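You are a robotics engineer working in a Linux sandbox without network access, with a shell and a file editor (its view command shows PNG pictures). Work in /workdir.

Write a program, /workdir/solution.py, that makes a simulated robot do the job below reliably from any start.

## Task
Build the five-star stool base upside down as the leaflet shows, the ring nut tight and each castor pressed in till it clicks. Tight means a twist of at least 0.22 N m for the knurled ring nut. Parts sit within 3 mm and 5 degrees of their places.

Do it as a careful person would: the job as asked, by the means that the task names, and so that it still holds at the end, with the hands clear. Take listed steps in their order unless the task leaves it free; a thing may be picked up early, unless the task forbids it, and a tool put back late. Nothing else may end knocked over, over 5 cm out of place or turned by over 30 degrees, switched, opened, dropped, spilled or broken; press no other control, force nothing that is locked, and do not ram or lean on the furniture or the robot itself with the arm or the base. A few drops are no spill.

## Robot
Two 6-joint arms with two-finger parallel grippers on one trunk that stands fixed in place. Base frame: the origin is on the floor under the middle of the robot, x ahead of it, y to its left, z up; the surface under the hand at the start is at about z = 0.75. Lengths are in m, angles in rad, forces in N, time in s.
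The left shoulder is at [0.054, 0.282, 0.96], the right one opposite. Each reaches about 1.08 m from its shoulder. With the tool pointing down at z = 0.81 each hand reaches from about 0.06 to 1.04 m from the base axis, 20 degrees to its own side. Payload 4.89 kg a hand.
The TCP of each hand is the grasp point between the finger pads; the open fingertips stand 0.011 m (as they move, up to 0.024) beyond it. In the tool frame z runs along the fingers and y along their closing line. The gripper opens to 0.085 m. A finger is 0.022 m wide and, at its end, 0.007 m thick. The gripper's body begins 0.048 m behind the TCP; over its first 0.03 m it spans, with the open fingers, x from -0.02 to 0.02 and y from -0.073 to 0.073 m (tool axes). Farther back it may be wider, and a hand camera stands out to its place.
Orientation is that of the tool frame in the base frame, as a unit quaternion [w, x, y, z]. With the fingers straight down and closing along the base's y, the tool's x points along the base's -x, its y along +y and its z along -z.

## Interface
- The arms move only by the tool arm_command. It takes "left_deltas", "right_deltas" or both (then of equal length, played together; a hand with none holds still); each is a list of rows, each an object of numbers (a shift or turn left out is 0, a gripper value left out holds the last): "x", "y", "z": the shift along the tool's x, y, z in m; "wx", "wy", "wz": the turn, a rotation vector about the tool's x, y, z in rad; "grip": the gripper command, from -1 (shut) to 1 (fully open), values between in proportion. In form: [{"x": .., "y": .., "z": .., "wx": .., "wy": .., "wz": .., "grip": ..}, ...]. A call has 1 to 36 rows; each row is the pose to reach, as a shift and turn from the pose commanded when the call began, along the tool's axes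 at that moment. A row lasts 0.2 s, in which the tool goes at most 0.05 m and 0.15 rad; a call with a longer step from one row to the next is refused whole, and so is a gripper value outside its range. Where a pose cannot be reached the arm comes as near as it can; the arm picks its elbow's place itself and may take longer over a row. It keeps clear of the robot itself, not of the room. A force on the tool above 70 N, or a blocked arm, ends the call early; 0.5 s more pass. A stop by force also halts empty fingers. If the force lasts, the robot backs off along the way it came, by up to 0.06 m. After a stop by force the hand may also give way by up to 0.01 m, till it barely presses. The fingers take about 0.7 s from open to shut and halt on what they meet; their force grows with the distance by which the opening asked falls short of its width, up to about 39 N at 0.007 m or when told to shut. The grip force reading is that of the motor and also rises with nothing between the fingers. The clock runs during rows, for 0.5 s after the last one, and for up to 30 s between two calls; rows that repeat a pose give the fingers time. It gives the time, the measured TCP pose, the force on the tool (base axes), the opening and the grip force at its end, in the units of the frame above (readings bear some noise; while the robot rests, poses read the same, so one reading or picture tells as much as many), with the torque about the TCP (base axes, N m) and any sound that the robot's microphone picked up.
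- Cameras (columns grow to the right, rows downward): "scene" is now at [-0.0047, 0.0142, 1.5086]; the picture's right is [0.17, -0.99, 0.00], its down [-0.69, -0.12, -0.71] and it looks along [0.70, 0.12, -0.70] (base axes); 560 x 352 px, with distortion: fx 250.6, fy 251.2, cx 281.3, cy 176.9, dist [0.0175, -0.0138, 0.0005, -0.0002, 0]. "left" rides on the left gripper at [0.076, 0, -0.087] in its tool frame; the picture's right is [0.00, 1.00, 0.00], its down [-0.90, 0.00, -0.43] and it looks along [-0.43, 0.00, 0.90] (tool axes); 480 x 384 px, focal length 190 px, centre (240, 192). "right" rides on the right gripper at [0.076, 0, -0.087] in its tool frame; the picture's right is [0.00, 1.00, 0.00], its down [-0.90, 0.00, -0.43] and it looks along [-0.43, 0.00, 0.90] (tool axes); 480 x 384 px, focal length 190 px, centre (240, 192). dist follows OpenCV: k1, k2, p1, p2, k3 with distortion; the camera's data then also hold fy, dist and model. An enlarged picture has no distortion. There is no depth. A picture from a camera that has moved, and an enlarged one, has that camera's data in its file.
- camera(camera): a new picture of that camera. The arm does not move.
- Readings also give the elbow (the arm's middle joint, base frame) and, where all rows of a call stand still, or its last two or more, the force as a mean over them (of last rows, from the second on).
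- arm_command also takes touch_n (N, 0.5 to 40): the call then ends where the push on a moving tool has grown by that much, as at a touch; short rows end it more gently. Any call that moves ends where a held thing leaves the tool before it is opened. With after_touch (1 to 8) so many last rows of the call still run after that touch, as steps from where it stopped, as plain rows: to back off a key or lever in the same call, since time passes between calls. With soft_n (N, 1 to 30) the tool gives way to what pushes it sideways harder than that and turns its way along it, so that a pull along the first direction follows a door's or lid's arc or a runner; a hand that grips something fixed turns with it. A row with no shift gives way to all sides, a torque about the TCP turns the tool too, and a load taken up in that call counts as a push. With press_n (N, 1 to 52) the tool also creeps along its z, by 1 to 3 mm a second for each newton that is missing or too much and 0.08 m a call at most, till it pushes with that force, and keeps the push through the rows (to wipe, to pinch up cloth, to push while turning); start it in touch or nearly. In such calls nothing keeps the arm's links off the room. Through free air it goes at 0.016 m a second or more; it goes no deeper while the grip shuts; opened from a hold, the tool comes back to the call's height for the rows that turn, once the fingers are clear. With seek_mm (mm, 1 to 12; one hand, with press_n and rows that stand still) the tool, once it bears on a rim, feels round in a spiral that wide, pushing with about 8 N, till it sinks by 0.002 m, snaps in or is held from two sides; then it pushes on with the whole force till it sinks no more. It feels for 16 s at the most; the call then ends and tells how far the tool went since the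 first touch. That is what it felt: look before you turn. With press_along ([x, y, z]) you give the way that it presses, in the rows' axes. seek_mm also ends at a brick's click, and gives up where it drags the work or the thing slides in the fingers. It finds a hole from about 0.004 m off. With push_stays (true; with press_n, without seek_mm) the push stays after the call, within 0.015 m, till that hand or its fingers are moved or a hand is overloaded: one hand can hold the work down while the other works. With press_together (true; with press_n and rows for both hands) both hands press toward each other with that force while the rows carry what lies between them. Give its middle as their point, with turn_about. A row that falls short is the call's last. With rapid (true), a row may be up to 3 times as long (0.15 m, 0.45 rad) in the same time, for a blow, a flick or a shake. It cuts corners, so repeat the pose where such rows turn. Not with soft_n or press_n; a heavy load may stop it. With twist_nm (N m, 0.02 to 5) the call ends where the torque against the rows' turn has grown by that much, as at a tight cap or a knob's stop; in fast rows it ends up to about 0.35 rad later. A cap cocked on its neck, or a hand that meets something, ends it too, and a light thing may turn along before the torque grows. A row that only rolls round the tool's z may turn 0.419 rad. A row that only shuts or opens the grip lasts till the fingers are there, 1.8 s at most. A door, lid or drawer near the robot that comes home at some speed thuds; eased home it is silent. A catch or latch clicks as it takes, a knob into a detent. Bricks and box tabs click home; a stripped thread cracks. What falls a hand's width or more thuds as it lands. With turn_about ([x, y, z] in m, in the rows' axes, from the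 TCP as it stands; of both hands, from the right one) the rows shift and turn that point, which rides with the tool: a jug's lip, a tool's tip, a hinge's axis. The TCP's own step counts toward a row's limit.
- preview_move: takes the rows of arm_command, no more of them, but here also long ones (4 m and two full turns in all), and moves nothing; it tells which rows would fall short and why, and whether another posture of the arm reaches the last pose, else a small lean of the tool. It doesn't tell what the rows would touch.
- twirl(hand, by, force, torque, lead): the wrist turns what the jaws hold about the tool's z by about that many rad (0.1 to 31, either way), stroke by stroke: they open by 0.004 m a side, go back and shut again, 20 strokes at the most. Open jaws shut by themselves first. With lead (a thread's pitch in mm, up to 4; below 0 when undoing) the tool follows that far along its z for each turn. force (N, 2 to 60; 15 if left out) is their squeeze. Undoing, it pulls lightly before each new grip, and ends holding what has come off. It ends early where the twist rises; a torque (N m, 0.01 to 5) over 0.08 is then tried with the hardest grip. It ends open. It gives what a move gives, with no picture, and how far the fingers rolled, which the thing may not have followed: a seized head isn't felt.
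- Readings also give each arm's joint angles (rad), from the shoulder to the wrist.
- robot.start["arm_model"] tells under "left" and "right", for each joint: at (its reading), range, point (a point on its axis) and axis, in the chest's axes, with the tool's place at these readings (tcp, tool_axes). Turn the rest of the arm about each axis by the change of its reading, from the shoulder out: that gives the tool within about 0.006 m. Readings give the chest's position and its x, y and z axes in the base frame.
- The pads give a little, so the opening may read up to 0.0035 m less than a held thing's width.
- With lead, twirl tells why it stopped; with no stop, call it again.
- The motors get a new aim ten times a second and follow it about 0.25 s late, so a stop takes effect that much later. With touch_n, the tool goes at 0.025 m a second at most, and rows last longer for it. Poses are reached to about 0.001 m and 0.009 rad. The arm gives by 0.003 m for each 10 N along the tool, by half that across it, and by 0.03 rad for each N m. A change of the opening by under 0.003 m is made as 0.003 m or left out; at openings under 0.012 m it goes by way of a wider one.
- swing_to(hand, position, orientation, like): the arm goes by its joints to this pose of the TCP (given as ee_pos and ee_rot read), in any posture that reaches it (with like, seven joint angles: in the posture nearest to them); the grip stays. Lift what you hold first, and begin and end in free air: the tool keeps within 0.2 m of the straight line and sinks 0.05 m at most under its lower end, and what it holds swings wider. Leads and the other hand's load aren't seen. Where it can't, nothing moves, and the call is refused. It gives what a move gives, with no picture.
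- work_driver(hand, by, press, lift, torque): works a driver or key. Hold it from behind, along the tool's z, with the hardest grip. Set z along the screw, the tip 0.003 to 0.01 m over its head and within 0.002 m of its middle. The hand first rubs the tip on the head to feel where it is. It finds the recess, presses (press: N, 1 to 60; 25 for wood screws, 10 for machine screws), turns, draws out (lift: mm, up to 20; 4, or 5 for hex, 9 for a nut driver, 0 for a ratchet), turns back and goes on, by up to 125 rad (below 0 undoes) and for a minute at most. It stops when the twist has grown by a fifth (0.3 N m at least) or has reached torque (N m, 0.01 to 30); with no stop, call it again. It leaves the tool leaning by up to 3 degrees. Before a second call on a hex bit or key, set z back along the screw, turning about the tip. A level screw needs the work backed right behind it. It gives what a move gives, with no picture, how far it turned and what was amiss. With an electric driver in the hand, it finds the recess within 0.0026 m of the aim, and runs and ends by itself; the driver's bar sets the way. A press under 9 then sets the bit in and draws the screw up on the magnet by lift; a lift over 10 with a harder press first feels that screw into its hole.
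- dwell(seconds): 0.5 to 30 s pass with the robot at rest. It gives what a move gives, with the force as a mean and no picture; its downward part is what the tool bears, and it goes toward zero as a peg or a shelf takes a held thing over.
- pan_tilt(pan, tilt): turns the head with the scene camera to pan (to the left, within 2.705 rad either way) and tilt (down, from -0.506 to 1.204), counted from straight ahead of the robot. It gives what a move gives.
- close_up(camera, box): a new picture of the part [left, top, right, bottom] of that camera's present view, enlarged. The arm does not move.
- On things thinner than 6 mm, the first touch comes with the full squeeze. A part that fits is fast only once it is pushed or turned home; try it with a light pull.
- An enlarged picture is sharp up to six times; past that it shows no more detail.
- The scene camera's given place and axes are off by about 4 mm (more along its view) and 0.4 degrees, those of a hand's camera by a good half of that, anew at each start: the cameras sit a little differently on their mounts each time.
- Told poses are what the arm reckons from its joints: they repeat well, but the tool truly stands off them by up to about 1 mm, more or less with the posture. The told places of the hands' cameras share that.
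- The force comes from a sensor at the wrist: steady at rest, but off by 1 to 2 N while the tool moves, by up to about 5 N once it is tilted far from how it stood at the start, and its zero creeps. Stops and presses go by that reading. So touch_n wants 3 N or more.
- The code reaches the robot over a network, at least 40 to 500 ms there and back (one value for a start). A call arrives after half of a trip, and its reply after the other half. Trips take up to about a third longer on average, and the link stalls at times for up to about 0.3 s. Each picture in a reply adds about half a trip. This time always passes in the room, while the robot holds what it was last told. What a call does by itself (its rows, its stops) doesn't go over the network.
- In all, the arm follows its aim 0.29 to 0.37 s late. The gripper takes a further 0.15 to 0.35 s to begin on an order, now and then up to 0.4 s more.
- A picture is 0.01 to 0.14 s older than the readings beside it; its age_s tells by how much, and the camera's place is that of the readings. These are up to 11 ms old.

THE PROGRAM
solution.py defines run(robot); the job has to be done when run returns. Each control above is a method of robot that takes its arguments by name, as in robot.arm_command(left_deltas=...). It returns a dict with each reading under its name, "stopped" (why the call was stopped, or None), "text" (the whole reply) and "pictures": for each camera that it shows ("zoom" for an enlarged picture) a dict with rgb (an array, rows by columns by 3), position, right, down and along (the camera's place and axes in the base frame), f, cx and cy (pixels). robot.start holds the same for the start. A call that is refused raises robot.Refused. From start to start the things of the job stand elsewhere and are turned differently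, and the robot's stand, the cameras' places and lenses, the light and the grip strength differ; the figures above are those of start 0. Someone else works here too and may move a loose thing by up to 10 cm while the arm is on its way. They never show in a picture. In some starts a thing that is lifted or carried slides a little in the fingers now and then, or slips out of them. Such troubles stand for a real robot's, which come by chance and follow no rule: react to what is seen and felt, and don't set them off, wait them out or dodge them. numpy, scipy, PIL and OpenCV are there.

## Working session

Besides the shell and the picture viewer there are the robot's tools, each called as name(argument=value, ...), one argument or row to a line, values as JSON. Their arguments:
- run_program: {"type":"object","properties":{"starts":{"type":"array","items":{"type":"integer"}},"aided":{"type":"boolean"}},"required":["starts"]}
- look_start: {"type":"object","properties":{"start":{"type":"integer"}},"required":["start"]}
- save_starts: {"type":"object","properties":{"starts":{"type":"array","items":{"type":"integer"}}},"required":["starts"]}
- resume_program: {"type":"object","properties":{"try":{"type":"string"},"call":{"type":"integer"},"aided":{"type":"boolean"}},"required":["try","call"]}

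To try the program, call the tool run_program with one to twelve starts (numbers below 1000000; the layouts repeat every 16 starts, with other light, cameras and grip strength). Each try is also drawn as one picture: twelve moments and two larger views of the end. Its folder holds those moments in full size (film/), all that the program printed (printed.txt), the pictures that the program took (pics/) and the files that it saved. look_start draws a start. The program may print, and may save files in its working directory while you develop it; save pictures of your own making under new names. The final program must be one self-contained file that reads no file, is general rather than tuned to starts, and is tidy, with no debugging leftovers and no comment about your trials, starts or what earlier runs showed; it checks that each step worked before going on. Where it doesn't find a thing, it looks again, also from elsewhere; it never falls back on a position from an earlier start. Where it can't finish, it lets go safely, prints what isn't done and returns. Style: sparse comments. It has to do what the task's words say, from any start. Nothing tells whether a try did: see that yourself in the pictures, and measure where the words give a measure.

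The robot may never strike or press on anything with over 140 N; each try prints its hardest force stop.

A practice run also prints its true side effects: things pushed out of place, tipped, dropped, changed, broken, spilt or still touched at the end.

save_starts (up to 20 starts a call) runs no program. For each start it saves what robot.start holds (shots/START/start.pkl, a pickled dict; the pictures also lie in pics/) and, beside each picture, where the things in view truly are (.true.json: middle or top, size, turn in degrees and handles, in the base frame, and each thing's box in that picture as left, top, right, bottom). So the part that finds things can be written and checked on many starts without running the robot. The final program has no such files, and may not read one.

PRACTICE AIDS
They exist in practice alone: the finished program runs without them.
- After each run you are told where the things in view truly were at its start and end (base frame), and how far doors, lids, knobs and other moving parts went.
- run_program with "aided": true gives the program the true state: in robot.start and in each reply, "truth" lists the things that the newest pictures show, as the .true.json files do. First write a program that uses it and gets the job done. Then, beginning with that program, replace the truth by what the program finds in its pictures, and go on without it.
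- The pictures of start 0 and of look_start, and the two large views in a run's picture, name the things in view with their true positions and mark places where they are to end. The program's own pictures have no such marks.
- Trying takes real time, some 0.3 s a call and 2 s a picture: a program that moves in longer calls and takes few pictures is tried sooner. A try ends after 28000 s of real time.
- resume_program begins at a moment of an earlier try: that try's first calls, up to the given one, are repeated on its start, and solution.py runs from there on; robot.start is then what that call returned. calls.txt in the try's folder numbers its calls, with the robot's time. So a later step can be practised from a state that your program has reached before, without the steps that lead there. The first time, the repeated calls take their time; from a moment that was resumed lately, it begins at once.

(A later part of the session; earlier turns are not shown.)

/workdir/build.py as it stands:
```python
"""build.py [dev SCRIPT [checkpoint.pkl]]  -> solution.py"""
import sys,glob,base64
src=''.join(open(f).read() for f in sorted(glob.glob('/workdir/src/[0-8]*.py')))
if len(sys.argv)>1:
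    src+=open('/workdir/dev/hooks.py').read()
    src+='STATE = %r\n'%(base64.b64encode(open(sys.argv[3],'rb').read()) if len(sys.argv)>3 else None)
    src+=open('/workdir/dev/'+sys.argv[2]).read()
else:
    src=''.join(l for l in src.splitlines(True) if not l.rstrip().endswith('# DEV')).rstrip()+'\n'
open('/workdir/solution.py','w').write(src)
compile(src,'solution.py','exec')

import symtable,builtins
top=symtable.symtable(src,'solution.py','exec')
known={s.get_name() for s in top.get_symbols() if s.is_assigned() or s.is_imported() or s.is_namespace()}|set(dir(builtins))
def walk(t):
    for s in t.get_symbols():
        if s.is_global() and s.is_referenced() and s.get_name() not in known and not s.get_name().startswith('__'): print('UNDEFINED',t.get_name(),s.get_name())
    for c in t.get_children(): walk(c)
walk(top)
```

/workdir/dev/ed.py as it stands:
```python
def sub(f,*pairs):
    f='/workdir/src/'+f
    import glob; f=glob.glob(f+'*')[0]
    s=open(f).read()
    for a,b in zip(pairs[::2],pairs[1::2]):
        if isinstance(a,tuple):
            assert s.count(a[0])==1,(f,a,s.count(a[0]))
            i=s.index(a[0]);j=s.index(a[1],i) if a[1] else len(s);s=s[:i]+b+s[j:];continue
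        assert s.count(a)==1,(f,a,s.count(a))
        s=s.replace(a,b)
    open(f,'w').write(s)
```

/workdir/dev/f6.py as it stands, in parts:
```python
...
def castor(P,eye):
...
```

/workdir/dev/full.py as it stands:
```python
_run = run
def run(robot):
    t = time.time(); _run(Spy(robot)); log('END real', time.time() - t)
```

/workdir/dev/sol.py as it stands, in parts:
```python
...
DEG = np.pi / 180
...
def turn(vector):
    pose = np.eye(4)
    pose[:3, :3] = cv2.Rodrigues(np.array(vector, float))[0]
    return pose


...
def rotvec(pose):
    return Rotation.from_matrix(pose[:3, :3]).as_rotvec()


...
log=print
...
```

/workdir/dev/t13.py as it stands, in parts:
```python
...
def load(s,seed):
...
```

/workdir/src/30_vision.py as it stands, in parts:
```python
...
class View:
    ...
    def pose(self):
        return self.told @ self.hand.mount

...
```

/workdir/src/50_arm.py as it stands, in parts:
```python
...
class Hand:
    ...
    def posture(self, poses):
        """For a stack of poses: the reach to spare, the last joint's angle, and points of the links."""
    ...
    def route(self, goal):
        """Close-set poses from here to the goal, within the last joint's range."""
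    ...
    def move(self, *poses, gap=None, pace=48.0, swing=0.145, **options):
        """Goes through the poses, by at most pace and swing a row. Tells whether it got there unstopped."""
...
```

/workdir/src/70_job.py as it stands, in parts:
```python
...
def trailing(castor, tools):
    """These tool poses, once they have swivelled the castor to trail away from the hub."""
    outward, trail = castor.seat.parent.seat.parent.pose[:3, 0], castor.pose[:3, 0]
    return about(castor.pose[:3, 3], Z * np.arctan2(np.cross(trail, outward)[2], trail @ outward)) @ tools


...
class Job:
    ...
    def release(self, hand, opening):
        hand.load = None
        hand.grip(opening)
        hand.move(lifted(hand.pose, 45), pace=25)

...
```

```bash
cd /workdir && sed -n 358,366p runs/037_start91/calls.txt | cut -c1-260; cat dev/hooks.py | head -60
```

```text
358 617.1 s arm_command
359 618.4 s arm_command
360 622.6 s arm_command
361 624.5 s arm_command
362 626.4 s arm_command
363 628.2 s arm_command
364 630.0 s arm_command
365 631.1 s arm_command
366 635.3 s arm_command

# DEV HOOKS
import pickle, time, base64
np.set_printoptions(precision=2, suppress=True, linewidth=200)
RECORDS, CALLS, LOG = [], [0], open('log.txt', 'w')
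SHAPES = {s.name: s for s in (*KIT, LEAFLET, LEG_BOARD, CASTOR_BOARD)}
CLOCK, TRUTH = [0], []
def log(*a):
    print(f'[{CALLS[0]} t{CLOCK[0]:.0f} c{time.process_time():.0f}]', *[round(float(x), 2) if isinstance(x, (float, np.floating)) else x for x in a], file=LOG, flush=True)
def note(thing, view, match):
    if match.pose is None: return log('  see', thing.shape.name, 'nothing')
    d = apply(match.pose, thing.shape.middle) - thing.middle
    log('  see#%d' % len(RECORDS), thing.shape.name, round(match.score, 2), 'moved', d, rotvec(match.pose @ inv(thing.pose)) / DEG, 'at', match.pose[:3, 3], 'tilt', tilt_of(match.pose) / DEG)
    RECORDS.append(dict(call=view.call, shape=thing.shape.name, before=thing.pose, pose=match.pose, score=match.score, mount=view.hand.mount, cast=view.hand.cast,
                        pic=view.meta, screens=[(getattr(s, 'name', None) or 2 * s.side, p) for s, p in view.screens]))
    pickle.dump(RECORDS, open('records.pkl', 'wb'))
_vi = View.__init__
def _view_init(self, picture, hand):
    _vi(self, picture, hand); self.call = CALLS[0]; self.meta = {k: v for k, v in picture.items() if k != 'rgb'}
View.__init__ = _view_init
class Spy:
    def __init__(s, r): s._r = r; s.start = r.start; s.Refused = r.Refused
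    def __getattr__(s, n):
        def f(**k):
            CALLS[0] += 1
            out = getattr(s._r, n)(**k)
            CLOCK[0] = out.get('clock', CLOCK[0])
            if out.get('stopped'): log('   STOP', n, out['stopped'].replace('the force on the tool changed by as much as was asked', 'TOUCH').split('; the commanded pose now')[0][:400])
            extra = {k: v for k, v in out.items() if k not in s._r.start and k not in ('stopped', 'text', 'pictures', 'truth', 'taken') and not any(w in k for w in ('mean force', 'joints allow', 'of its own', 'stopped in row', '_ee_', 'contact_force', 'wrist_torque', 'finger_gap', 'grasp_force', 'joint angles', 'elbow', 'chest', 'head pan', 'clock'))}
            if extra: log('   EXTRA', n, str(extra)[:400])
            if 'truth' in out and n in ('camera', 'close_up'):
                TRUTH.append((CALLS[0], out['truth'])); pickle.dump(TRUTH, open('truth.pkl', 'wb'))
            return out
        return f
def checkpoint(job, name=''):
    T = job.bench.things
    state = dict(things=[(t.shape.name, t.pose, t.seat and (t.seat.parent and T.index(t.seat.parent), t.seat.place), {k: v for k, v in vars(t).items() if k not in ('shape', 'pose', 'seat')}) for t in T],
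                 hands=[(h.mount, h.cast, h.calibrated, h.camera, {k: v for k, v in h.lens.items() if k != 'rgb'}) for h in job.hands], site=job.planner.site, poses=[(h.pose, h.parked) for h in job.hands], call=CALLS[0])
    pickle.dump(state, open('cp%d.pkl' % CALLS[0], 'wb'))
def restore(robot, blob):
    state = pickle.loads(base64.b64decode(blob)); CALLS[0] = state['call']; log('RESUMED', CALLS[0])
    robot.start = dict(robot.start, pictures={n: dict(h[4], rgb=np.zeros((384, 480, 3))) for n, h in zip(('left', 'right'), state['hands'])})
    job = Job(robot); T = job.bench.things
    for n, p, s, extra in state['things']: T.append(Thing(SHAPES[n], p)); vars(T[-1]).update(extra)
    for t, (n, p, s, _) in zip(T, state['things']): t.seat = s and Seat(None if s[0] is None else T[s[0]], s[1])
    for h, s in zip(job.hands, state['hands']):
        h.mount, h.cast, h.calibrated, h.camera = s[:4]
    return job
```

```bash
cd /workdir && grep -h -A1 "'heard': 'snap'" runs/0[23]*/log.txt | grep -v EXTRA | grep -v '^--' | awk '{print $4,($4=="press"?$5:"")}' | sort | uniq -c | sort -k2,2 -k3n; grep -h "Trying again" runs/03[0-9]*/printed.txt | sort | uniq -c | sort -rn; ls -d runs/03[0-9]* | wc -l
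```

```text
      2 press 12
     64 press 20
     74 press 26
     88 press 32
     31 press 38
      9 Trying again: no way to take a leg.
      4 Trying again: a castor slipped out of the fingers.
      3 Trying again: a leg slipped out of the fingers.
      2 Trying again: the fingers missed a sleeve.
      2 Trying again: a castor was not found.
      1 Trying again: the fingers missed a ring nut.
      1 Trying again: a sleeve shifted in the fingers.
      1 Trying again: a hub slipped out of the fingers.
      1 Trying again: a castor shifted in the fingers.
      1 Trying again: a castor is not where it was.
52
```

```bash
cd /workdir/dev && cat > e1.py <<'EOF'
from ed import sub
sub('70',
'''        """Swivels the held castor to trail outward, and presses it till it clicks."""
        tool = trailing(castor, hand.pose)
        roll = hand.posture(tool[None]).roll[0]
        hand.move(*hand.route(tool @ turn(Z * (roll - np.clip(roll, -2.95, 2.95))))[3::3], twist_nm=0.3)
        log('  swivelled', castor.pose[:3, 3] - castor.seat.parent.pose[:3, 3], hand.force, hand.torque)  # DEV
''',
'''        """Swivels the held castor to trail outward, if need be in two grips, and presses it till it clicks."""
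        tool = trailing(castor, hand.pose)
        roll = hand.posture(tool[None]).roll[0]
        beyond = roll - np.clip(roll, -2.95, 2.95)
        hand.move(*hand.route(tool @ turn(Z * beyond))[3::3], twist_nm=0.3)
        log('  swivelled', castor.pose[:3, 3] - castor.seat.parent.pose[:3, 3], hand.force, hand.torque, 'beyond', beyond / DEG, 'short', rotvec(inv(hand.pose) @ tool)[2] / DEG, 'skew', hand.pose[:3, 1] @ castor.seat.parent.seat.parent.pose[:3, 0] / DEG)  # DEV
        if abs(beyond) > 2 * DEG:
            return self.release(hand, 66)
''')
EOF
python3 e1.py && cd .. && python3 build.py && python3 build.py dev full.py
```

```text
(no output)
```

run_program(
  starts=[83,86,91,95,96,97,98],
)

```text
start 83: the program ran to its end; ended at 1154 s after 548 calls; force stops 0; side effects: none; picture: runs/038_start83/film.png
truly, at the start (base frame, m): slotted hub middle [0.78, 0.237, 0.783], turned -13.0 degrees; aluminium leg middle [0.607, 0.574, 0.777], turned -90.0 degrees; nylon sleeve middle [0.683, -0.083, 0.772], turned 76.0 degrees; aluminium leg middle [0.663, 0.574, 0.777], turned -90.0 degrees; nylon sleeve middle [0.755, -0.104, 0.771], turned 113.0 degrees; aluminium leg middle [0.719, 0.574, 0.777], turned -90.0 degrees; nylon sleeve middle [0.683, -0.129, 0.771], turned -125.0 degrees; aluminium leg middle [0.775, 0.574, 0.777], turned -90.0 degrees; nylon sleeve middle [0.797, -0.049, 0.771], turned -14.0 degrees; aluminium leg middle [0.831, 0.574, 0.777], turned -90.0 degrees; nylon sleeve middle [0.918, -0.07, 0.771], turned 61.0 degrees; retaining plate middle [0.922, 0.62, 0.767], turned -90.0 degrees; push-in castor middle [0.599, -0.202, 0.783], turned 0.0 degrees; push-in castor middle [0.618, -0.112, 0.783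], turned 12.0 degrees; push-in castor middle [0.702, -0.189, 0.783], turned 85.0 degrees; push-in castor middle [0.847, -0.108, 0.783], turned 69.0 degrees
truly, at the end (base frame, m): slotted hub middle [0.731, 0.233, 0.783], turned 14.0 degrees; aluminium leg middle [0.639, 0.304, 0.768], turned 141.0 degrees; nylon sleeve middle [0.927, 0.221, 0.776], turned 103.0 degrees; aluminium leg middle [0.773, 0.341, 0.768], turned 70.0 degrees; nylon sleeve middle [0.799, 0.413, 0.776], turned 154.0 degrees; aluminium leg middle [0.851, 0.224, 0.768], turned -2.0 degrees; aluminium leg middle [0.764, 0.114, 0.768], turned -74.0 degrees; nylon sleeve middle [0.581, 0.352, 0.776], turned 23.0 degrees; aluminium leg middle [0.631, 0.165, 0.768], turned -147.0 degrees; nylon sleeve middle [0.785, 0.041, 0.776], turned 75.0 degrees; retaining plate middle [0.732, 0.229, 0.794], turned -123.0 degrees; push-in castor middle [0.789, 0.027, 0.81], turned -73.0 degrees; push-in castor middle [0.568, 0.362, 0.81], turned 142.0 degrees; push-in castor middle [0.554, 0.115, 0.81], turned -146.0 degrees; push-in castor middle [0.803, 0.428, 0.81], turned 73.0 degrees; push-in castor middle [0.942, 0.221, 0.81], turned -2.0 degrees
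The base is built.

start 86: the program ran to its end; ended at 1077 s after 550 calls; force stops 0; side effects: none; picture: runs/038_start86/film.png
truly, at the start (base frame, m): slotted hub middle [0.774, 0.265, 0.783], turned 127.0 degrees; aluminium leg middle [0.627, 0.544, 0.777], turned -86.0 degrees; nylon sleeve middle [0.629, -0.051, 0.771], turned -111.0 degrees; aluminium leg middle [0.683, 0.548, 0.777], turned -86.0 degrees; nylon sleeve middle [0.594, -0.137, 0.771], turned -3.0 degrees; aluminium leg middle [0.739, 0.552, 0.777], turned -86.0 degrees; nylon sleeve middle [0.758, -0.118, 0.771], turned 51.0 degrees; aluminium leg middle [0.795, 0.556, 0.777], turned -86.0 degrees; nylon sleeve middle [0.983, -0.009, 0.762], turned 146.0 degrees; aluminium leg middle [0.851, 0.559, 0.777], turned -86.0 degrees; nylon sleeve middle [0.951, -0.109, 0.759], turned -151.0 degrees; retaining plate middle [0.938, 0.611, 0.767], turned -86.0 degrees; push-in castor middle [0.607, -0.198, 0.803], turned -86.0 degrees; push-in castor middle [0.672, -0.121, 0.803], turned -86.0 degrees; push-in castor middle [0.738, -0.199, 0.783], turned 33.0 degrees; push-in castor middle [0.812, -0.111, 0.803], turned -86.0 degrees
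truly, at the end (base frame, m): slotted hub middle [0.717, 0.221, 0.783], turned 87.0 degrees; aluminium leg middle [0.755, 0.107, 0.768], turned -73.0 degrees; nylon sleeve middle [0.788, 0.404, 0.776], turned -66.0 degrees; aluminium leg middle [0.628, 0.294, 0.768], turned 142.0 degrees; nylon sleeve middle [0.917, 0.216, 0.776], turned 46.0 degrees; aluminium leg middle [0.762, 0.333, 0.768], turned 71.0 degrees; nylon sleeve middle [0.568, 0.34, 0.776], turned 83.0 degrees; aluminium leg middle [0.841, 0.217, 0.768], turned -1.0 degrees; nylon sleeve middle [0.56, 0.112, 0.776], turned 153.0 degrees; aluminium leg middle [0.623, 0.155, 0.768], turned -146.0 degrees; nylon sleeve middle [0.777, 0.035, 0.776], turned -151.0 degrees; retaining plate middle [0.722, 0.221, 0.794], turned -117.0 degrees; push-in castor middle [0.555, 0.35, 0.81], turned 143.0 degrees; push-in castor middle [0.793, 0.419, 0.81], turned 70.0 degrees; push-in castor middle [0.932, 0.215, 0.81], turned -1.0 degrees; push-in castor middle [0.781, 0.019, 0.81], turned -74.0 degrees
The base is built.

start 91: the program ran to its end; ended at 944 s after 504 calls; force stops 0; side effects: none; picture: runs/038_start91/film.png
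truly, at the start (base frame, m): slotted hub middle [0.744, 0.207, 0.783], turned 170.0 degrees; aluminium leg middle [0.62, 0.579, 0.777], turned -91.0 degrees; nylon sleeve middle [0.585, -0.029, 0.771], turned 6.0 degrees; aluminium leg middle [0.676, 0.577, 0.777], turned -91.0 degrees; nylon sleeve middle [0.619, -0.145, 0.771], turned -136.0 degrees; aluminium leg middle [0.732, 0.576, 0.777], turned -91.0 degrees; nylon sleeve middle [0.736, -0.071, 0.771], turned 117.0 degrees; aluminium leg middle [0.788, 0.575, 0.777], turned -91.0 degrees; nylon sleeve middle [0.788, -0.054, 0.771], turned 113.0 degrees; aluminium leg middle [0.844, 0.573, 0.777], turned -91.0 degrees; nylon sleeve middle [0.952, 0.014, 0.762], turned -166.0 degrees; retaining plate middle [0.936, 0.616, 0.767], turned -91.0 degrees; push-in castor middle [0.603, -0.237, 0.781], turned 59.0 degrees; push-in castor middle [0.68, -0.113, 0.803], turned -90.0 degrees; push-in castor middle [0.68, -0.185, 0.783], turned 88.0 degrees; push-in castor middle [0.82, -0.113, 0.803], turned -90.0 degrees
truly, at the end (base frame, m): slotted hub middle [0.733, 0.226, 0.783], turned 159.0 degrees; aluminium leg middle [0.641, 0.304, 0.768], turned 142.0 degrees; nylon sleeve middle [0.802, 0.412, 0.776], turned 41.0 degrees; aluminium leg middle [0.776, 0.341, 0.768], turned 70.0 degrees; nylon sleeve middle [0.929, 0.222, 0.776], turned -152.0 degrees; aluminium leg middle [0.767, 0.115, 0.768], turned -73.0 degrees; nylon sleeve middle [0.581, 0.35, 0.776], turned 159.0 degrees; aluminium leg middle [0.854, 0.225, 0.768], turned -2.0 degrees; nylon sleeve middle [0.574, 0.119, 0.776], turned 115.0 degrees; aluminium leg middle [0.635, 0.163, 0.768], turned -145.0 degrees; nylon sleeve middle [0.788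, 0.042, 0.776], turned -165.0 degrees; retaining plate middle [0.735, 0.23, 0.794], turned -134.0 degrees; push-in castor middle [0.568, 0.359, 0.81], turned 142.0 degrees; push-in castor middle [0.806, 0.428, 0.81], turned 75.0 degrees; push-in castor middle [0.561, 0.11, 0.81], turned -145.0 degrees; push-in castor middle [0.793, 0.028, 0.81], turned -73.0 degrees
The base is built.

start 95: the program ran to its end; ended at 1250 s after 572 calls; force stops 0; side effects: none; picture: runs/038_start95/film.png
truly, at the start (base frame, m): slotted hub middle [0.746, 0.217, 0.783], turned -163.0 degrees; aluminium leg middle [0.607, 0.574, 0.777], turned -90.0 degrees; nylon sleeve middle [0.646, 0.022, 0.759], turned 180.0 degrees; aluminium leg middle [0.663, 0.574, 0.777], turned -90.0 degrees; nylon sleeve middle [0.621, -0.122, 0.771], turned -1.0 degrees; aluminium leg middle [0.719, 0.574, 0.777], turned -90.0 degrees; nylon sleeve middle [0.595, -0.032, 0.771], turned -178.0 degrees; aluminium leg middle [0.775, 0.574, 0.777], turned -90.0 degrees; nylon sleeve middle [0.865, 0.067, 0.762], turned -16.0 degrees; aluminium leg middle [0.831, 0.574, 0.777], turned -90.0 degrees; nylon sleeve middle [0.907, 0.013, 0.762], turned -147.0 degrees; retaining plate middle [0.922, 0.62, 0.767], turned -90.0 degrees; push-in castor middle [0.57, -0.202, 0.783], turned -135.0 degrees; push-in castor middle [0.716, -0.1, 0.783], turned 150.0 degrees; push-in castor middle [0.74, -0.199, 0.783], turned 55.0 degrees; push-in castor middle [0.876, -0.139, 0.783], turned -147.0 degrees
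truly, at the end (base frame, m): slotted hub middle [0.73, 0.224, 0.783], turned 159.0 degrees; aluminium leg middle [0.639, 0.303, 0.768], turned 141.0 degrees; nylon sleeve middle [0.788, 0.041, 0.776], turned 141.0 degrees; aluminium leg middle [0.771, 0.34, 0.768], turned 71.0 degrees; nylon sleeve middle [0.795, 0.412, 0.776], turned 43.0 degrees; aluminium leg middle [0.765, 0.113, 0.768], turned -73.0 degrees; nylon sleeve middle [0.926, 0.226, 0.776], turned -152.0 degrees; aluminium leg middle [0.851, 0.226, 0.768], turned 0.0 degrees; nylon sleeve middle [0.58, 0.351, 0.776], turned 23.0 degrees; aluminium leg middle [0.633, 0.16, 0.768], turned -145.0 degrees; nylon sleeve middle [0.571, 0.117, 0.776], turned -148.0 degrees; retaining plate middle [0.731, 0.227, 0.794], turned -118.0 degrees; push-in castor middle [0.558, 0.108, 0.81], turned -144.0 degrees; push-in castor middle [0.8, 0.427, 0.81], turned 71.0 degrees; push-in castor middle [0.793, 0.026, 0.81], turned -73.0 degrees; push-in castor middle [0.568, 0.36, 0.81], turned 143.0 degrees
Trying again: a retaining plate slipped out of the fingers.
The base is built.

start 96: the program ran to its end; ended at 1062 s after 560 calls; force stops 0; side effects: none; picture: runs/038_start96/film.png
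truly, at the start (base frame, m): slotted hub middle [0.823, 0.167, 0.783], turned -49.0 degrees; aluminium leg middle [0.607, 0.524, 0.777], turned -90.0 degrees; nylon sleeve middle [0.579, -0.253, 0.771], turned -141.0 degrees; aluminium leg middle [0.663, 0.524, 0.777], turned -90.0 degrees; nylon sleeve middle [0.763, -0.091, 0.771], turned -55.0 degrees; aluminium leg middle [0.719, 0.524, 0.777], turned -90.0 degrees; nylon sleeve middle [0.715, -0.09, 0.771], turned -56.0 degrees; aluminium leg middle [0.775, 0.524, 0.777], turned -90.0 degrees; nylon sleeve middle [0.796, -0.011, 0.762], turned 110.0 degrees; aluminium leg middle [0.831, 0.524, 0.777], turned -90.0 degrees; nylon sleeve middle [0.897, -0.112, 0.771], turned -69.0 degrees; retaining plate middle [0.922, 0.57, 0.767], turned -90.0 degrees; push-in castor middle [0.591, -0.164, 0.785], turned 168.0 degrees; push-in castor middle [0.668, -0.158, 0.803], turned -91.0 degrees; push-in castor middle [0.819, -0.256, 0.783], turned -62.0 degrees; push-in castor middle [1.004, -0.111, 0.774], turned 104.0 degrees
truly, at the end (base frame, m): slotted hub middle [0.727, 0.184, 0.783], turned -57.0 degrees; aluminium leg middle [0.63, 0.256, 0.768], turned 142.0 degrees; aluminium leg middle [0.764, 0.294, 0.768], turned 70.0 degrees; nylon sleeve middle [0.571, 0.303, 0.776], turned -36.0 degrees; aluminium leg middle [0.843, 0.178, 0.768], turned -1.0 degrees; nylon sleeve middle [0.919, 0.177, 0.776], turned -32.0 degrees; aluminium leg middle [0.757, 0.067, 0.768], turned -73.0 degrees; nylon sleeve middle [0.789, 0.366, 0.776], turned 139.0 degrees; aluminium leg middle [0.624, 0.117, 0.768], turned -146.0 degrees; nylon sleeve middle [0.778, -0.005, 0.776], turned -68.0 degrees; retaining plate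 middle [0.724, 0.182, 0.794], turned -123.0 degrees; push-in castor middle [0.795, 0.381, 0.81], turned 70.0 degrees; push-in castor middle [0.548, 0.066, 0.81], turned -145.0 degrees; push-in castor middle [0.934, 0.176, 0.81], turned -2.0 degrees; push-in castor middle [0.559, 0.313, 0.81], turned 142.0 degrees; push-in castor middle [0.783, -0.02, 0.81], turned -73.0 degrees
Trying again: a ring nut slipped out of the fingers.
The base is built.

start 97: the program ran to its end; ended at 1215 s after 567 calls; force stops 0; side effects: none; picture: runs/038_start97/film.png
truly, at the start (base frame, m): slotted hub middle [0.809, 0.273, 0.783], turned -174.0 degrees; aluminium leg middle [0.626, 0.58, 0.777], turned -93.0 degrees; nylon sleeve middle [0.565, -0.012, 0.762], turned 71.0 degrees; aluminium leg middle [0.682, 0.577, 0.777], turned -93.0 degrees; nylon sleeve middle [0.778, -0.046, 0.771], turned 5.0 degrees; aluminium leg middle [0.738, 0.574, 0.777], turned -93.0 degrees; nylon sleeve middle [0.655, -0.113, 0.771], turned -121.0 degrees; aluminium leg middle [0.794, 0.57, 0.777], turned -93.0 degrees; nylon sleeve middle [0.986, -0.011, 0.762], turned 156.0 degrees; aluminium leg middle [0.849, 0.567, 0.777], turned -93.0 degrees; nylon sleeve middle [0.849, -0.034, 0.771], turned -93.0 degrees; retaining plate middle [0.943, 0.607, 0.767], turned -93.0 degrees; push-in castor middle [0.616, -0.193, 0.783], turned 24.0 degrees; push-in castor middle [0.591, -0.107, 0.783], turned -160.0 degrees; push-in castor middle [0.77, -0.205, 0.784], turned -29.0 degrees; push-in castor middle [0.82, -0.113, 0.803], turned -90.0 degrees
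truly, at the end (base frame, m): slotted hub middle [0.735, 0.222, 0.783], turned 160.0 degrees; aluminium leg middle [0.643, 0.3, 0.768], turned 142.0 degrees; nylon sleeve middle [0.584, 0.347, 0.776], turned 112.0 degrees; aluminium leg middle [0.778, 0.338, 0.768], turned 70.0 degrees; aluminium leg middle [0.769, 0.112, 0.768], turned -73.0 degrees; nylon sleeve middle [0.575, 0.116, 0.776], turned -86.0 degrees; aluminium leg middle [0.856, 0.222, 0.768], turned -2.0 degrees; nylon sleeve middle [0.791, 0.039, 0.776], turned 137.0 degrees; aluminium leg middle [0.638, 0.159, 0.768], turned -145.0 degrees; nylon sleeve middle [0.932, 0.219, 0.776], turned -82.0 degrees; retaining plate middle [0.737, 0.226, 0.794], turned -114.0 degrees; push-in castor middle [0.571, 0.357, 0.81], turned 143.0 degrees; push-in castor middle [0.562, 0.107, 0.81], turned -145.0 degrees; push-in castor middle [0.809, 0.424, 0.81], turned 70.0 degrees; push-in castor middle [0.795, 0.024, 0.81], turned -74.0 degrees; push-in castor middle [0.948, 0.219, 0.81], turned -1.0 degrees
Trying again: a castor slipped out of the fingers.
The base is built.

start 98: the program ran to its end; ended at 1221 s after 565 calls; force stops 0; side effects: none; picture: runs/038_start98/film.png
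truly, at the start (base frame, m): slotted hub middle [0.727, 0.112, 0.783], turned -71.0 degrees; aluminium leg middle [0.607, 0.475, 0.777], turned -90.0 degrees; nylon sleeve middle [0.77, -0.122, 0.771], turned -25.0 degrees; aluminium leg middle [0.663, 0.475, 0.777], turned -90.0 degrees; nylon sleeve middle [0.608, -0.181, 0.771], turned 158.0 degrees; aluminium leg middle [0.719, 0.475, 0.777], turned -90.0 degrees; nylon sleeve middle [0.738, -0.186, 0.771], turned 117.0 degrees; aluminium leg middle [0.775, 0.475, 0.777], turned -90.0 degrees; nylon sleeve middle [0.982, -0.141, 0.762], turned 117.0 degrees; aluminium leg middle [0.831, 0.475, 0.777], turned -90.0 degrees; nylon sleeve middle [0.805, -0.021, 0.762], turned -22.0 degrees; retaining plate middle [0.922, 0.52, 0.767], turned -90.0 degrees; push-in castor middle [0.628, -0.287, 0.783], turned -25.0 degrees; push-in castor middle [0.636, -0.112, 0.783], turned 69.0 degrees; push-in castor middle [0.718, -0.267, 0.784], turned 172.0 degrees; push-in castor middle [0.82, -0.213, 0.803], turned -90.0 degrees
truly, at the end (base frame, m): slotted hub middle [0.723, 0.132, 0.783], turned -57.0 degrees; aluminium leg middle [0.839, 0.123, 0.768], turned -3.0 degrees; nylon sleeve middle [0.558, 0.021, 0.776], turned -23.0 degrees; aluminium leg middle [0.75, 0.014, 0.768], turned -74.0 degrees; nylon sleeve middle [0.566, 0.25, 0.776], turned -158.0 degrees; aluminium leg middle [0.62, 0.063, 0.768], turned -146.0 degrees; nylon sleeve middle [0.915, 0.12, 0.776], turned 159.0 degrees; aluminium leg middle [0.625, 0.204, 0.768], turned 142.0 degrees; nylon sleeve middle [0.771, -0.059, 0.776], turned 129.0 degrees; aluminium leg middle [0.762, 0.242, 0.768], turned 69.0 degrees; nylon sleeve middle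 [0.789, 0.313, 0.776], turned -9.0 degrees; retaining plate middle [0.719, 0.13, 0.794], turned -108.0 degrees; push-in castor middle [0.544, 0.012, 0.81], turned -146.0 degrees; push-in castor middle [0.93, 0.119, 0.81], turned -2.0 degrees; push-in castor middle [0.794, 0.327, 0.81], turned 70.0 degrees; push-in castor middle [0.775, -0.074, 0.81], turned -75.0 degrees
Trying again: the views do not agree.
The base is built.
```

```bash
cd /workdir && for s in 83 86 91 95 96 97 98; do echo == $s; grep -h swivelled runs/038_start$s/log.txt | sed 's/\].*beyond/] beyond/' | tr '\n' ' '; echo; done; head -40 runs/038_start98/log.txt | cut -c1-170; grep -il -E "lean|blocked" runs/03[78]*/log.txt; grep -h -E "thud|crack" runs/03[78]*/log.txt | head
```

```text
== 83
[386 t746 c89] beyond 0.0 short 0.03 skew -0.18 [420 t831 c95] beyond 0.0 short 0.14 skew -0.24 [451 t909 c101] beyond 0.0 short -0.26 skew -0.02 [495 t1014 c121] beyond 0.0 short -0.24 skew -0.21 [539 t1133 c136] beyond 0.0 short -0.13 skew -0.16 
== 86
[424 t786 c99] beyond 0.0 short -0.11 skew 0.77 [445 t832 c103] beyond 0.0 short 0.05 skew -0.3 [470 t884 c107] beyond 0.0 short 0.01 skew 0.83 [500 t954 c113] beyond 0.0 short 0.15 skew -0.06 [533 t1040 c120] beyond -7.88 short 7.85 skew 7.63 [541 t1057 c120] beyond 0.0 short 0.09 skew 0.15 
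== 91
[362 t627 c87] beyond 0.0 short 0.3 skew 0.18 [384 t668 c90] beyond 0.0 short 0.1 skew 0.12 [415 t736 c94] beyond 0.0 short -0.02 skew -0.07 [448 t813 c100] beyond 0.0 short 0.14 skew -0.17 [495 t925 c117] beyond 0.0 short -0.01 skew 0.05 
== 95
[423 t854 c112] beyond 0.0 short 0.1 skew -0.23 [453 t930 c118] beyond 0.0 short -0.34 skew -0.04 [485 t1017 c125] beyond 0.0 short -0.59 skew 0.37 [517 t1101 c132] beyond 0.0 short 0.28 skew -0.14 [562 t1227 c148] beyond 0.0 short 0.13 skew 0.02 
== 96
[405 t710 c94] beyond 0.0 short -0.14 skew -0.63 [436 t768 c98] beyond 0.0 short -0.16 skew -0.12 [465 t831 c106] beyond 0.0 short -0.03 skew -0.15 [498 t916 c112] beyond -5.39 short 5.39 skew 5.38 [506 t932 c112] beyond 0.0 short 0.0 skew -0.0 [550 t1039 c131] beyond 0.0 short -0.17 skew -0.01 
== 97
[388 t768 c91] beyond 0.0 short -0.0 skew 0.69 [418 t843 c98] beyond 0.0 short -0.13 skew 0.19 [449 t925 c104] beyond 0.0 short 0.44 skew -0.35 [490 t1028 c122] beyond 0.0 short -0.13 skew 0.29 [550 t1176 c143] beyond -7.82 short 7.75 skew 7.74 [558 t1194 c143] beyond 0.0 short 0.4 skew 0.03 
== 98
[415 t844 c102] beyond 0.0 short -0.04 skew 0.3 [454 t931 c112] beyond 0.0 short -0.0 skew -0.15 [487 t1024 c118] beyond -2.19 short 1.76 skew 1.91 [495 t1042 c119] beyond 0.0 short -0.12 skew -0.31 [522 t1104 c124] beyond 0.0 short 0.12 skew -0.35 [557 t1201 c129] beyond 0.0 short -0.17 skew 0.19 
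[12 t9 c3]   cand 0 leg board [768. 472. 759.] 0 0.96
[12 t9 c5]   cand 0 castor board [ 757. -213.  759.] 0 0.72
[12 t9 c6]   cand 0 leaflet [1091.  121.  767.] 0 0.92
[12 t9 c10]   cand 0 hub [721. 113. 788.] 0 0.96
[13 t9 c10]   see#0 hub 0.96 moved [-0.82 -1.41  2.65] [ 0.2  -0.4  -0.12] at [720.14 111.29 755.12] tilt 0.0
[13 t9 c17]   cand 0 castor [ 818. -211.  820.] 3 0.82
[14 t9 c17]   see#1 castor 0.89 moved [-0.21  0.06  0.47] [ 0.04 -0.19  0.12] at [ 817.74 -192.15  763.18] tilt 3.14
[14 t9 c17]   cand 0 castor [ 650. -115.  784.] 90 0.79
[15 t9 c18]   see#2 castor 0.82 moved [-0.26  0.18  1.09] [ 0.58 -0.03  0.08] at [ 589.62 -109.18  784.64] tilt 90.0
[15 t9 c18]   cand 0 castor [ 699. -261.  794.] 78 0.76
[16 t9 c19]   see#3 castor 0.75 moved [ 1.34 -0.92 -4.55] [-171.     24.41   47.01] at [ 760.14 -269.93  786.61] tilt 71.73
[20 t43 c20]   see#4 castor 0.78 moved [-0.2  -3.35  0.61] [-1.04 -2.94 -0.13] at [ 759.99 -273.44  790.43] tilt 74.78
[22 t49 c21]   see#5 castor 0.8 moved [ 1.72  3.59 -0.29] [0.58 0.3  0.07] at [ 761.72 -269.79  789.74] tilt 74.41
[24 t55 c22]   see#6 castor 0.81 moved [ 2.59 -1.82  0.09] [ 0.58 -0.65  0.07] at [ 764.32 -271.53  790.42] tilt 74.97
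[26 t60 c23]   see#7 castor 0.89 moved [-3.75  1.7   0.01] [-0.07  3.92 -0.11] at [ 760.45 -269.95  786.36] tilt 71.1
[26 t60 c23] mount right [-2.3  -0.61  1.7 ] [-0.23  0.03 -0.05] 0.78 [ 762.02 -272.01  788.05]
[26 t60 c23] SETBACK the views do not agree
[45 t92 c25]   see#8 castor 0.9 moved [-0.45 -3.08  0.49] [ 0.   -0.   -0.07] at [ 589.18 -112.18  785.13] tilt 90.0
[47 t98 c26]   see#9 castor 0.91 moved [1.82 3.22 0.29] [-0.    0.    0.01] at [ 590.99 -108.97  785.42] tilt 90.0
[49 t104 c27]   see#10 castor 0.95 moved [ 2.23 -2.26 -0.36] [0.  0.  0.1] at [ 593.21 -111.34  785.06] tilt 90.0
[51 t110 c28]   see#11 castor 0.91 moved [-3.32  2.22 -0.66] [-0.    0.   -0.07] at [ 589.9  -109.04  784.39] tilt 90.0
[51 t110 c28] mount right [-1.88  0.05  2.07] [ 0.03 -0.09  0.02] 0.92 [ 591.08 -111.19  783.03]
[56 t128 c28]   see#12 hub 0.97 moved [ 6.14  1.9  -7.55] [-0.   -0.    0.09] at [726.28 113.19 747.57] tilt 0.0
[58 t133 c29]   see#13 hub 0.96 moved [-1.79 -5.43 -0.33] [ 0.   -0.   -0.03] at [724.5  107.76 747.24] tilt 0.0
[60 t139 c29]   see#14 hub 0.97 moved [-4.68  2.41  0.13] [0.   0.   0.01] at [719.82 110.17 747.37] tilt 0.0
[62 t145 c30]   see#15 hub 0.94 moved [ 5.84 -2.6   0.69] [0.   0.   0.05] at [725.66 107.57 748.06] tilt 0.0
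[62 t145 c30] mount left [ 3.23 -1.18 -2.4 ] [-0.06  0.04 -0.07] 0.96 [723.34 111.05 749.46]
[75 t159 c32]   cand 0 leg board [772. 474. 759.] 0 0.83
[75 t159 c33]   cand 0 castor board [ 758. -215.  759.] 0 0.75
[75 t159 c34]   cand 0 leaflet [1093.  116.  767.] 0 0.96
[75 t159 c40]   cand 0 leg [665. 473. 789.] 1 0.91
[76 t159 c40]   see#16 leg 0.84 moved [-0.1   0.    0.72] [0.31 1.23 0.2 ] at [664.7  590.79 761.42] tilt 0.0
[76 t159 c40]   cand 0 leg [610. 473. 788.] 1 0.9
[77 t159 c40]   see#17 leg 0.72 moved [-0.66  0.1   0.5 ] [ 0.3  -0.49  0.42] at [609.23 590.87 760.89] tilt 0.0
[77 t159 c40]   cand 0 leg [776. 474. 788.] 5 0.87
[78 t159 c41]   see#18 leg 0.85 moved [-0.63 -0.48  1.86] [-0.84  3.42  0.06] at [776.6  591.   761.24] tilt 2.0
[78 t159 c41]   cand 0 leg [720. 473. 788.] 0 0.87
[79 t159 c41]   see#19 leg 0.82 moved [-0.11 -0.22  1.31] [-0.15 -0.45  0.01] at [719.96 590.95 761.18] tilt 0.0
[79 t159 c41]   cand 0 leg [831. 473. 789.] 0 0.81
[80 t159 c41]   see#20 leg 0.86 moved [-0.09 -0.05  0.37] [-0.05  0.01  0.02] at [830.55 591.12 761.21] tilt 0.0
[202 t348 c74]    EXTRA arm_command {'heard': 'thud'}
```

run_program(
  starts=[91],
  aided=true,
)

```text
start 91: the program ran to its end; ended at 968 s after 508 calls; force stops 0; side effects: none; picture: runs/039_start91/film.png
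truly, at the start (base frame, m): slotted hub middle [0.744, 0.207, 0.783], turned 170.0 degrees; aluminium leg middle [0.62, 0.579, 0.777], turned -91.0 degrees; nylon sleeve middle [0.585, -0.029, 0.771], turned 6.0 degrees; aluminium leg middle [0.676, 0.577, 0.777], turned -91.0 degrees; nylon sleeve middle [0.619, -0.145, 0.771], turned -136.0 degrees; aluminium leg middle [0.732, 0.576, 0.777], turned -91.0 degrees; nylon sleeve middle [0.736, -0.071, 0.771], turned 117.0 degrees; aluminium leg middle [0.788, 0.575, 0.777], turned -91.0 degrees; nylon sleeve middle [0.788, -0.054, 0.771], turned 113.0 degrees; aluminium leg middle [0.844, 0.573, 0.777], turned -91.0 degrees; nylon sleeve middle [0.952, 0.014, 0.762], turned -166.0 degrees; retaining plate middle [0.936, 0.616, 0.767], turned -91.0 degrees; push-in castor middle [0.603, -0.237, 0.781], turned 59.0 degrees; push-in castor middle [0.68, -0.113, 0.803], turned -90.0 degrees; push-in castor middle [0.68, -0.185, 0.783], turned 88.0 degrees; push-in castor middle [0.82, -0.113, 0.803], turned -90.0 degrees
truly, at the end (base frame, m): slotted hub middle [0.736, 0.224, 0.783], turned 159.0 degrees; aluminium leg middle [0.769, 0.113, 0.768], turned -75.0 degrees; nylon sleeve middle [0.804, 0.411, 0.776], turned 41.0 degrees; aluminium leg middle [0.644, 0.302, 0.768], turned 142.0 degrees; nylon sleeve middle [0.933, 0.217, 0.776], turned -154.0 degrees; aluminium leg middle [0.779, 0.339, 0.768], turned 70.0 degrees; nylon sleeve middle [0.584, 0.348, 0.776], turned 149.0 degrees; aluminium leg middle [0.858, 0.221, 0.768], turned -3.0 degrees; nylon sleeve middle [0.576, 0.118, 0.776], turned 113.0 degrees; aluminium leg middle [0.639, 0.161, 0.768], turned -146.0 degrees; nylon sleeve middle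 [0.789, 0.04, 0.776], turned -167.0 degrees; retaining plate middle [0.738, 0.228, 0.794], turned -120.0 degrees; push-in castor middle [0.572, 0.358, 0.81], turned 143.0 degrees; push-in castor middle [0.809, 0.426, 0.81], turned 74.0 degrees; push-in castor middle [0.563, 0.11, 0.81], turned -146.0 degrees; push-in castor middle [0.793, 0.025, 0.81], turned -74.0 degrees
The base is built.
```

```bash
cd /workdir && python3 - <<'EOF'
import pickle,numpy as np
T=pickle.load(open('runs/039_start91/truth.pkl','rb'))
last=None
for call,tr in T:
    if call<340: continue
    items=tr if isinstance(tr,list) else sum(tr.values(),[])
    for t in items:
        if 'castor' in t['name'] and 'board' not in t['name'] and np.linalg.norm(np.array(t['middle'][:2])-[0.805,0.42])<0.03:
            print(call,t['middle'],{k:v for k,v in t.items() if 'turn' in k})
EOF
grep -E "carry castor|swivelled|snap" runs/039_start91/log.txt | cut -c1-150
```

```text
[352 t622 c100] carry castor left cost 0.25 [ 680.4 -113.9  817.3] to seat [803.37 410.5  767.28] tilts 3.61 0.0
[364 t645 c103]   swivelled [-0.36 -1.74  4.78] [ 0.2 -3.9  3.5] [-0.23  0.1  -0.01] beyond 0.0 short -0.28 skew 0.73
[366 t648 c103]    EXTRA arm_command {'heard': 'snap'}
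[373 t668 c103] carry castor right cost 0.22 [ 820.06 -114.93  817.72] to seat [788.46  39.42 767.1 ] tilts 0.0 0.0
[385 t686 c107]   swivelled [-0.19 -0.49  4.31] [ 1.5 -2.2 -0.1] [-0.03  0.03  0.01] beyond 0.0 short 0.04 skew 0.75
[388 t691 c107]    EXTRA arm_command {'heard': 'snap'}
[392 t700 c108] carry castor right cost 4.6 [ 695.91 -184.84  781.59] to seat [574.3  118.45 767.16] tilts 42.0 48.0
[416 t756 c113]   swivelled [-0.68 -0.22  5.9 ] [ 0.2 -1.1  0.4] [0.12 0.06 0.01] beyond 0.0 short -0.34 skew 0.03
[420 t764 c113]    EXTRA arm_command {'heard': 'snap'}
[427 t783 c114] carry castor right cost 6.35 [ 616.56 -244.45  778.02] to seat [583.08 346.85 767.17] tilts 45.51 51.04
[451 t834 c119]   swivelled [-1.59 -0.01  4.8 ] [0.5 0.  0.7] [0.01 0.07 0.03] beyond 0.0 short 0.46 skew -0.15
[455 t841 c119]    EXTRA arm_command {'heard': 'snap'}
[462 t867 c128] carry castor right cost 7.26 [ 975.26 -141.73  776.37] to spot [892.5  49.3 774.5] tilts 22.71 30.0
[477 t905 c131] carry castor left cost 4.75 [892.04 107.91 772.3 ] to seat [931.54 218.46 767.41] tilts 42.0 48.0
[498 t946 c136]   swivelled [-1.19 -2.89  5.  ] [-0.3  0.6  0.8] [-0.07  0.03  0.01] beyond 0.0 short -0.19 skew 0.21
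[502 t954 c136]    EXTRA arm_command {'heard': 'snap'}Traceback (most recent call last):
  File "<stdin>", line 8, in <module>
KeyError: 'middle'
```

```bash
cd /workdir && python3 - <<'EOF'
import pickle,numpy as np
T=pickle.load(open('runs/039_start91/truth.pkl','rb'))
print(str(T[-1][1][0])[:400])
for call,tr in T:
    if call<340: continue
    for t in tr:
        p=next((v for k,v in t.items() if k in('centre','center','position','pos','top','middle')),None)
        if 'castor' in t['name'] and 'board' not in t['name'] and p is not None and np.linalg.norm(np.array(p[:2])-[0.805,0.42])<0.03:
            print(call,p,{k:v for k,v in t.items() if 'turn' in k or 'yaw' in k})
EOF
```

```text
{'name': 'slotted hub', 'centre': [0.736, 0.224, 0.783], 'size': [0.12, 0.114, 0.066], 'yaw': 159.0, 'tilt': 0, 'foot_top_z': [0.75, 0.816]}
358 [0.816, 0.398, 0.846] {'yaw': -46.0}
360 [0.814, 0.399, 0.835] {'yaw': -46.0}
373 [0.808, 0.425, 0.81] {'yaw': 74.0}
379 [0.808, 0.425, 0.81] {'yaw': 74.0}
381 [0.808, 0.425, 0.81] {'yaw': 74.0}
392 [0.809, 0.425, 0.81] {'yaw': 74.0}
398 [0.809, 0.425, 0.81] {'yaw': 74.0}
400 [0.809, 0.425, 0.81] {'yaw': 74.0}
411 [0.809, 0.425, 0.81] {'yaw': 74.0}
427 [0.809, 0.425, 0.81] {'yaw': 74.0}
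433 [0.809, 0.425, 0.81] {'yaw': 74.0}
436 [0.809, 0.425, 0.81] {'yaw': 74.0}
447 [0.809, 0.425, 0.81] {'yaw': 74.0}
462 [0.809, 0.425, 0.81] {'yaw': 74.0}
468 [0.809, 0.425, 0.81] {'yaw': 74.0}
477 [0.809, 0.425, 0.81] {'yaw': 74.0}
483 [0.809, 0.425, 0.81] {'yaw': 74.0}
486 [0.809, 0.425, 0.81] {'yaw': 74.0}
494 [0.809, 0.426, 0.81] {'yaw': 74.0}
```

```bash
cd /workdir && python3 build.py && cp solution.py final_040.py && md5sum solution.py && wc -l solution.py && grep -c -E "# DEV|[^.]log\(|note\(|checkpoint|pickle|truth" solution.py; awk 'length>120' solution.py | wc -l; grep -n "#" solution.py | grep -v -- "-----"
```

```text
921223557d6e92205c0f046d42dfbcf8  solution.py
1853 solution.py
0
0
879:        # A sleeve is so plain that print or a bevel can pass for one.
1203:        # What stands beside the bench is unknown, so the links stay over the bench or before it.
1422:    # moving
1453:    # looking
1538:    # handling
1778:    # the order of work
```

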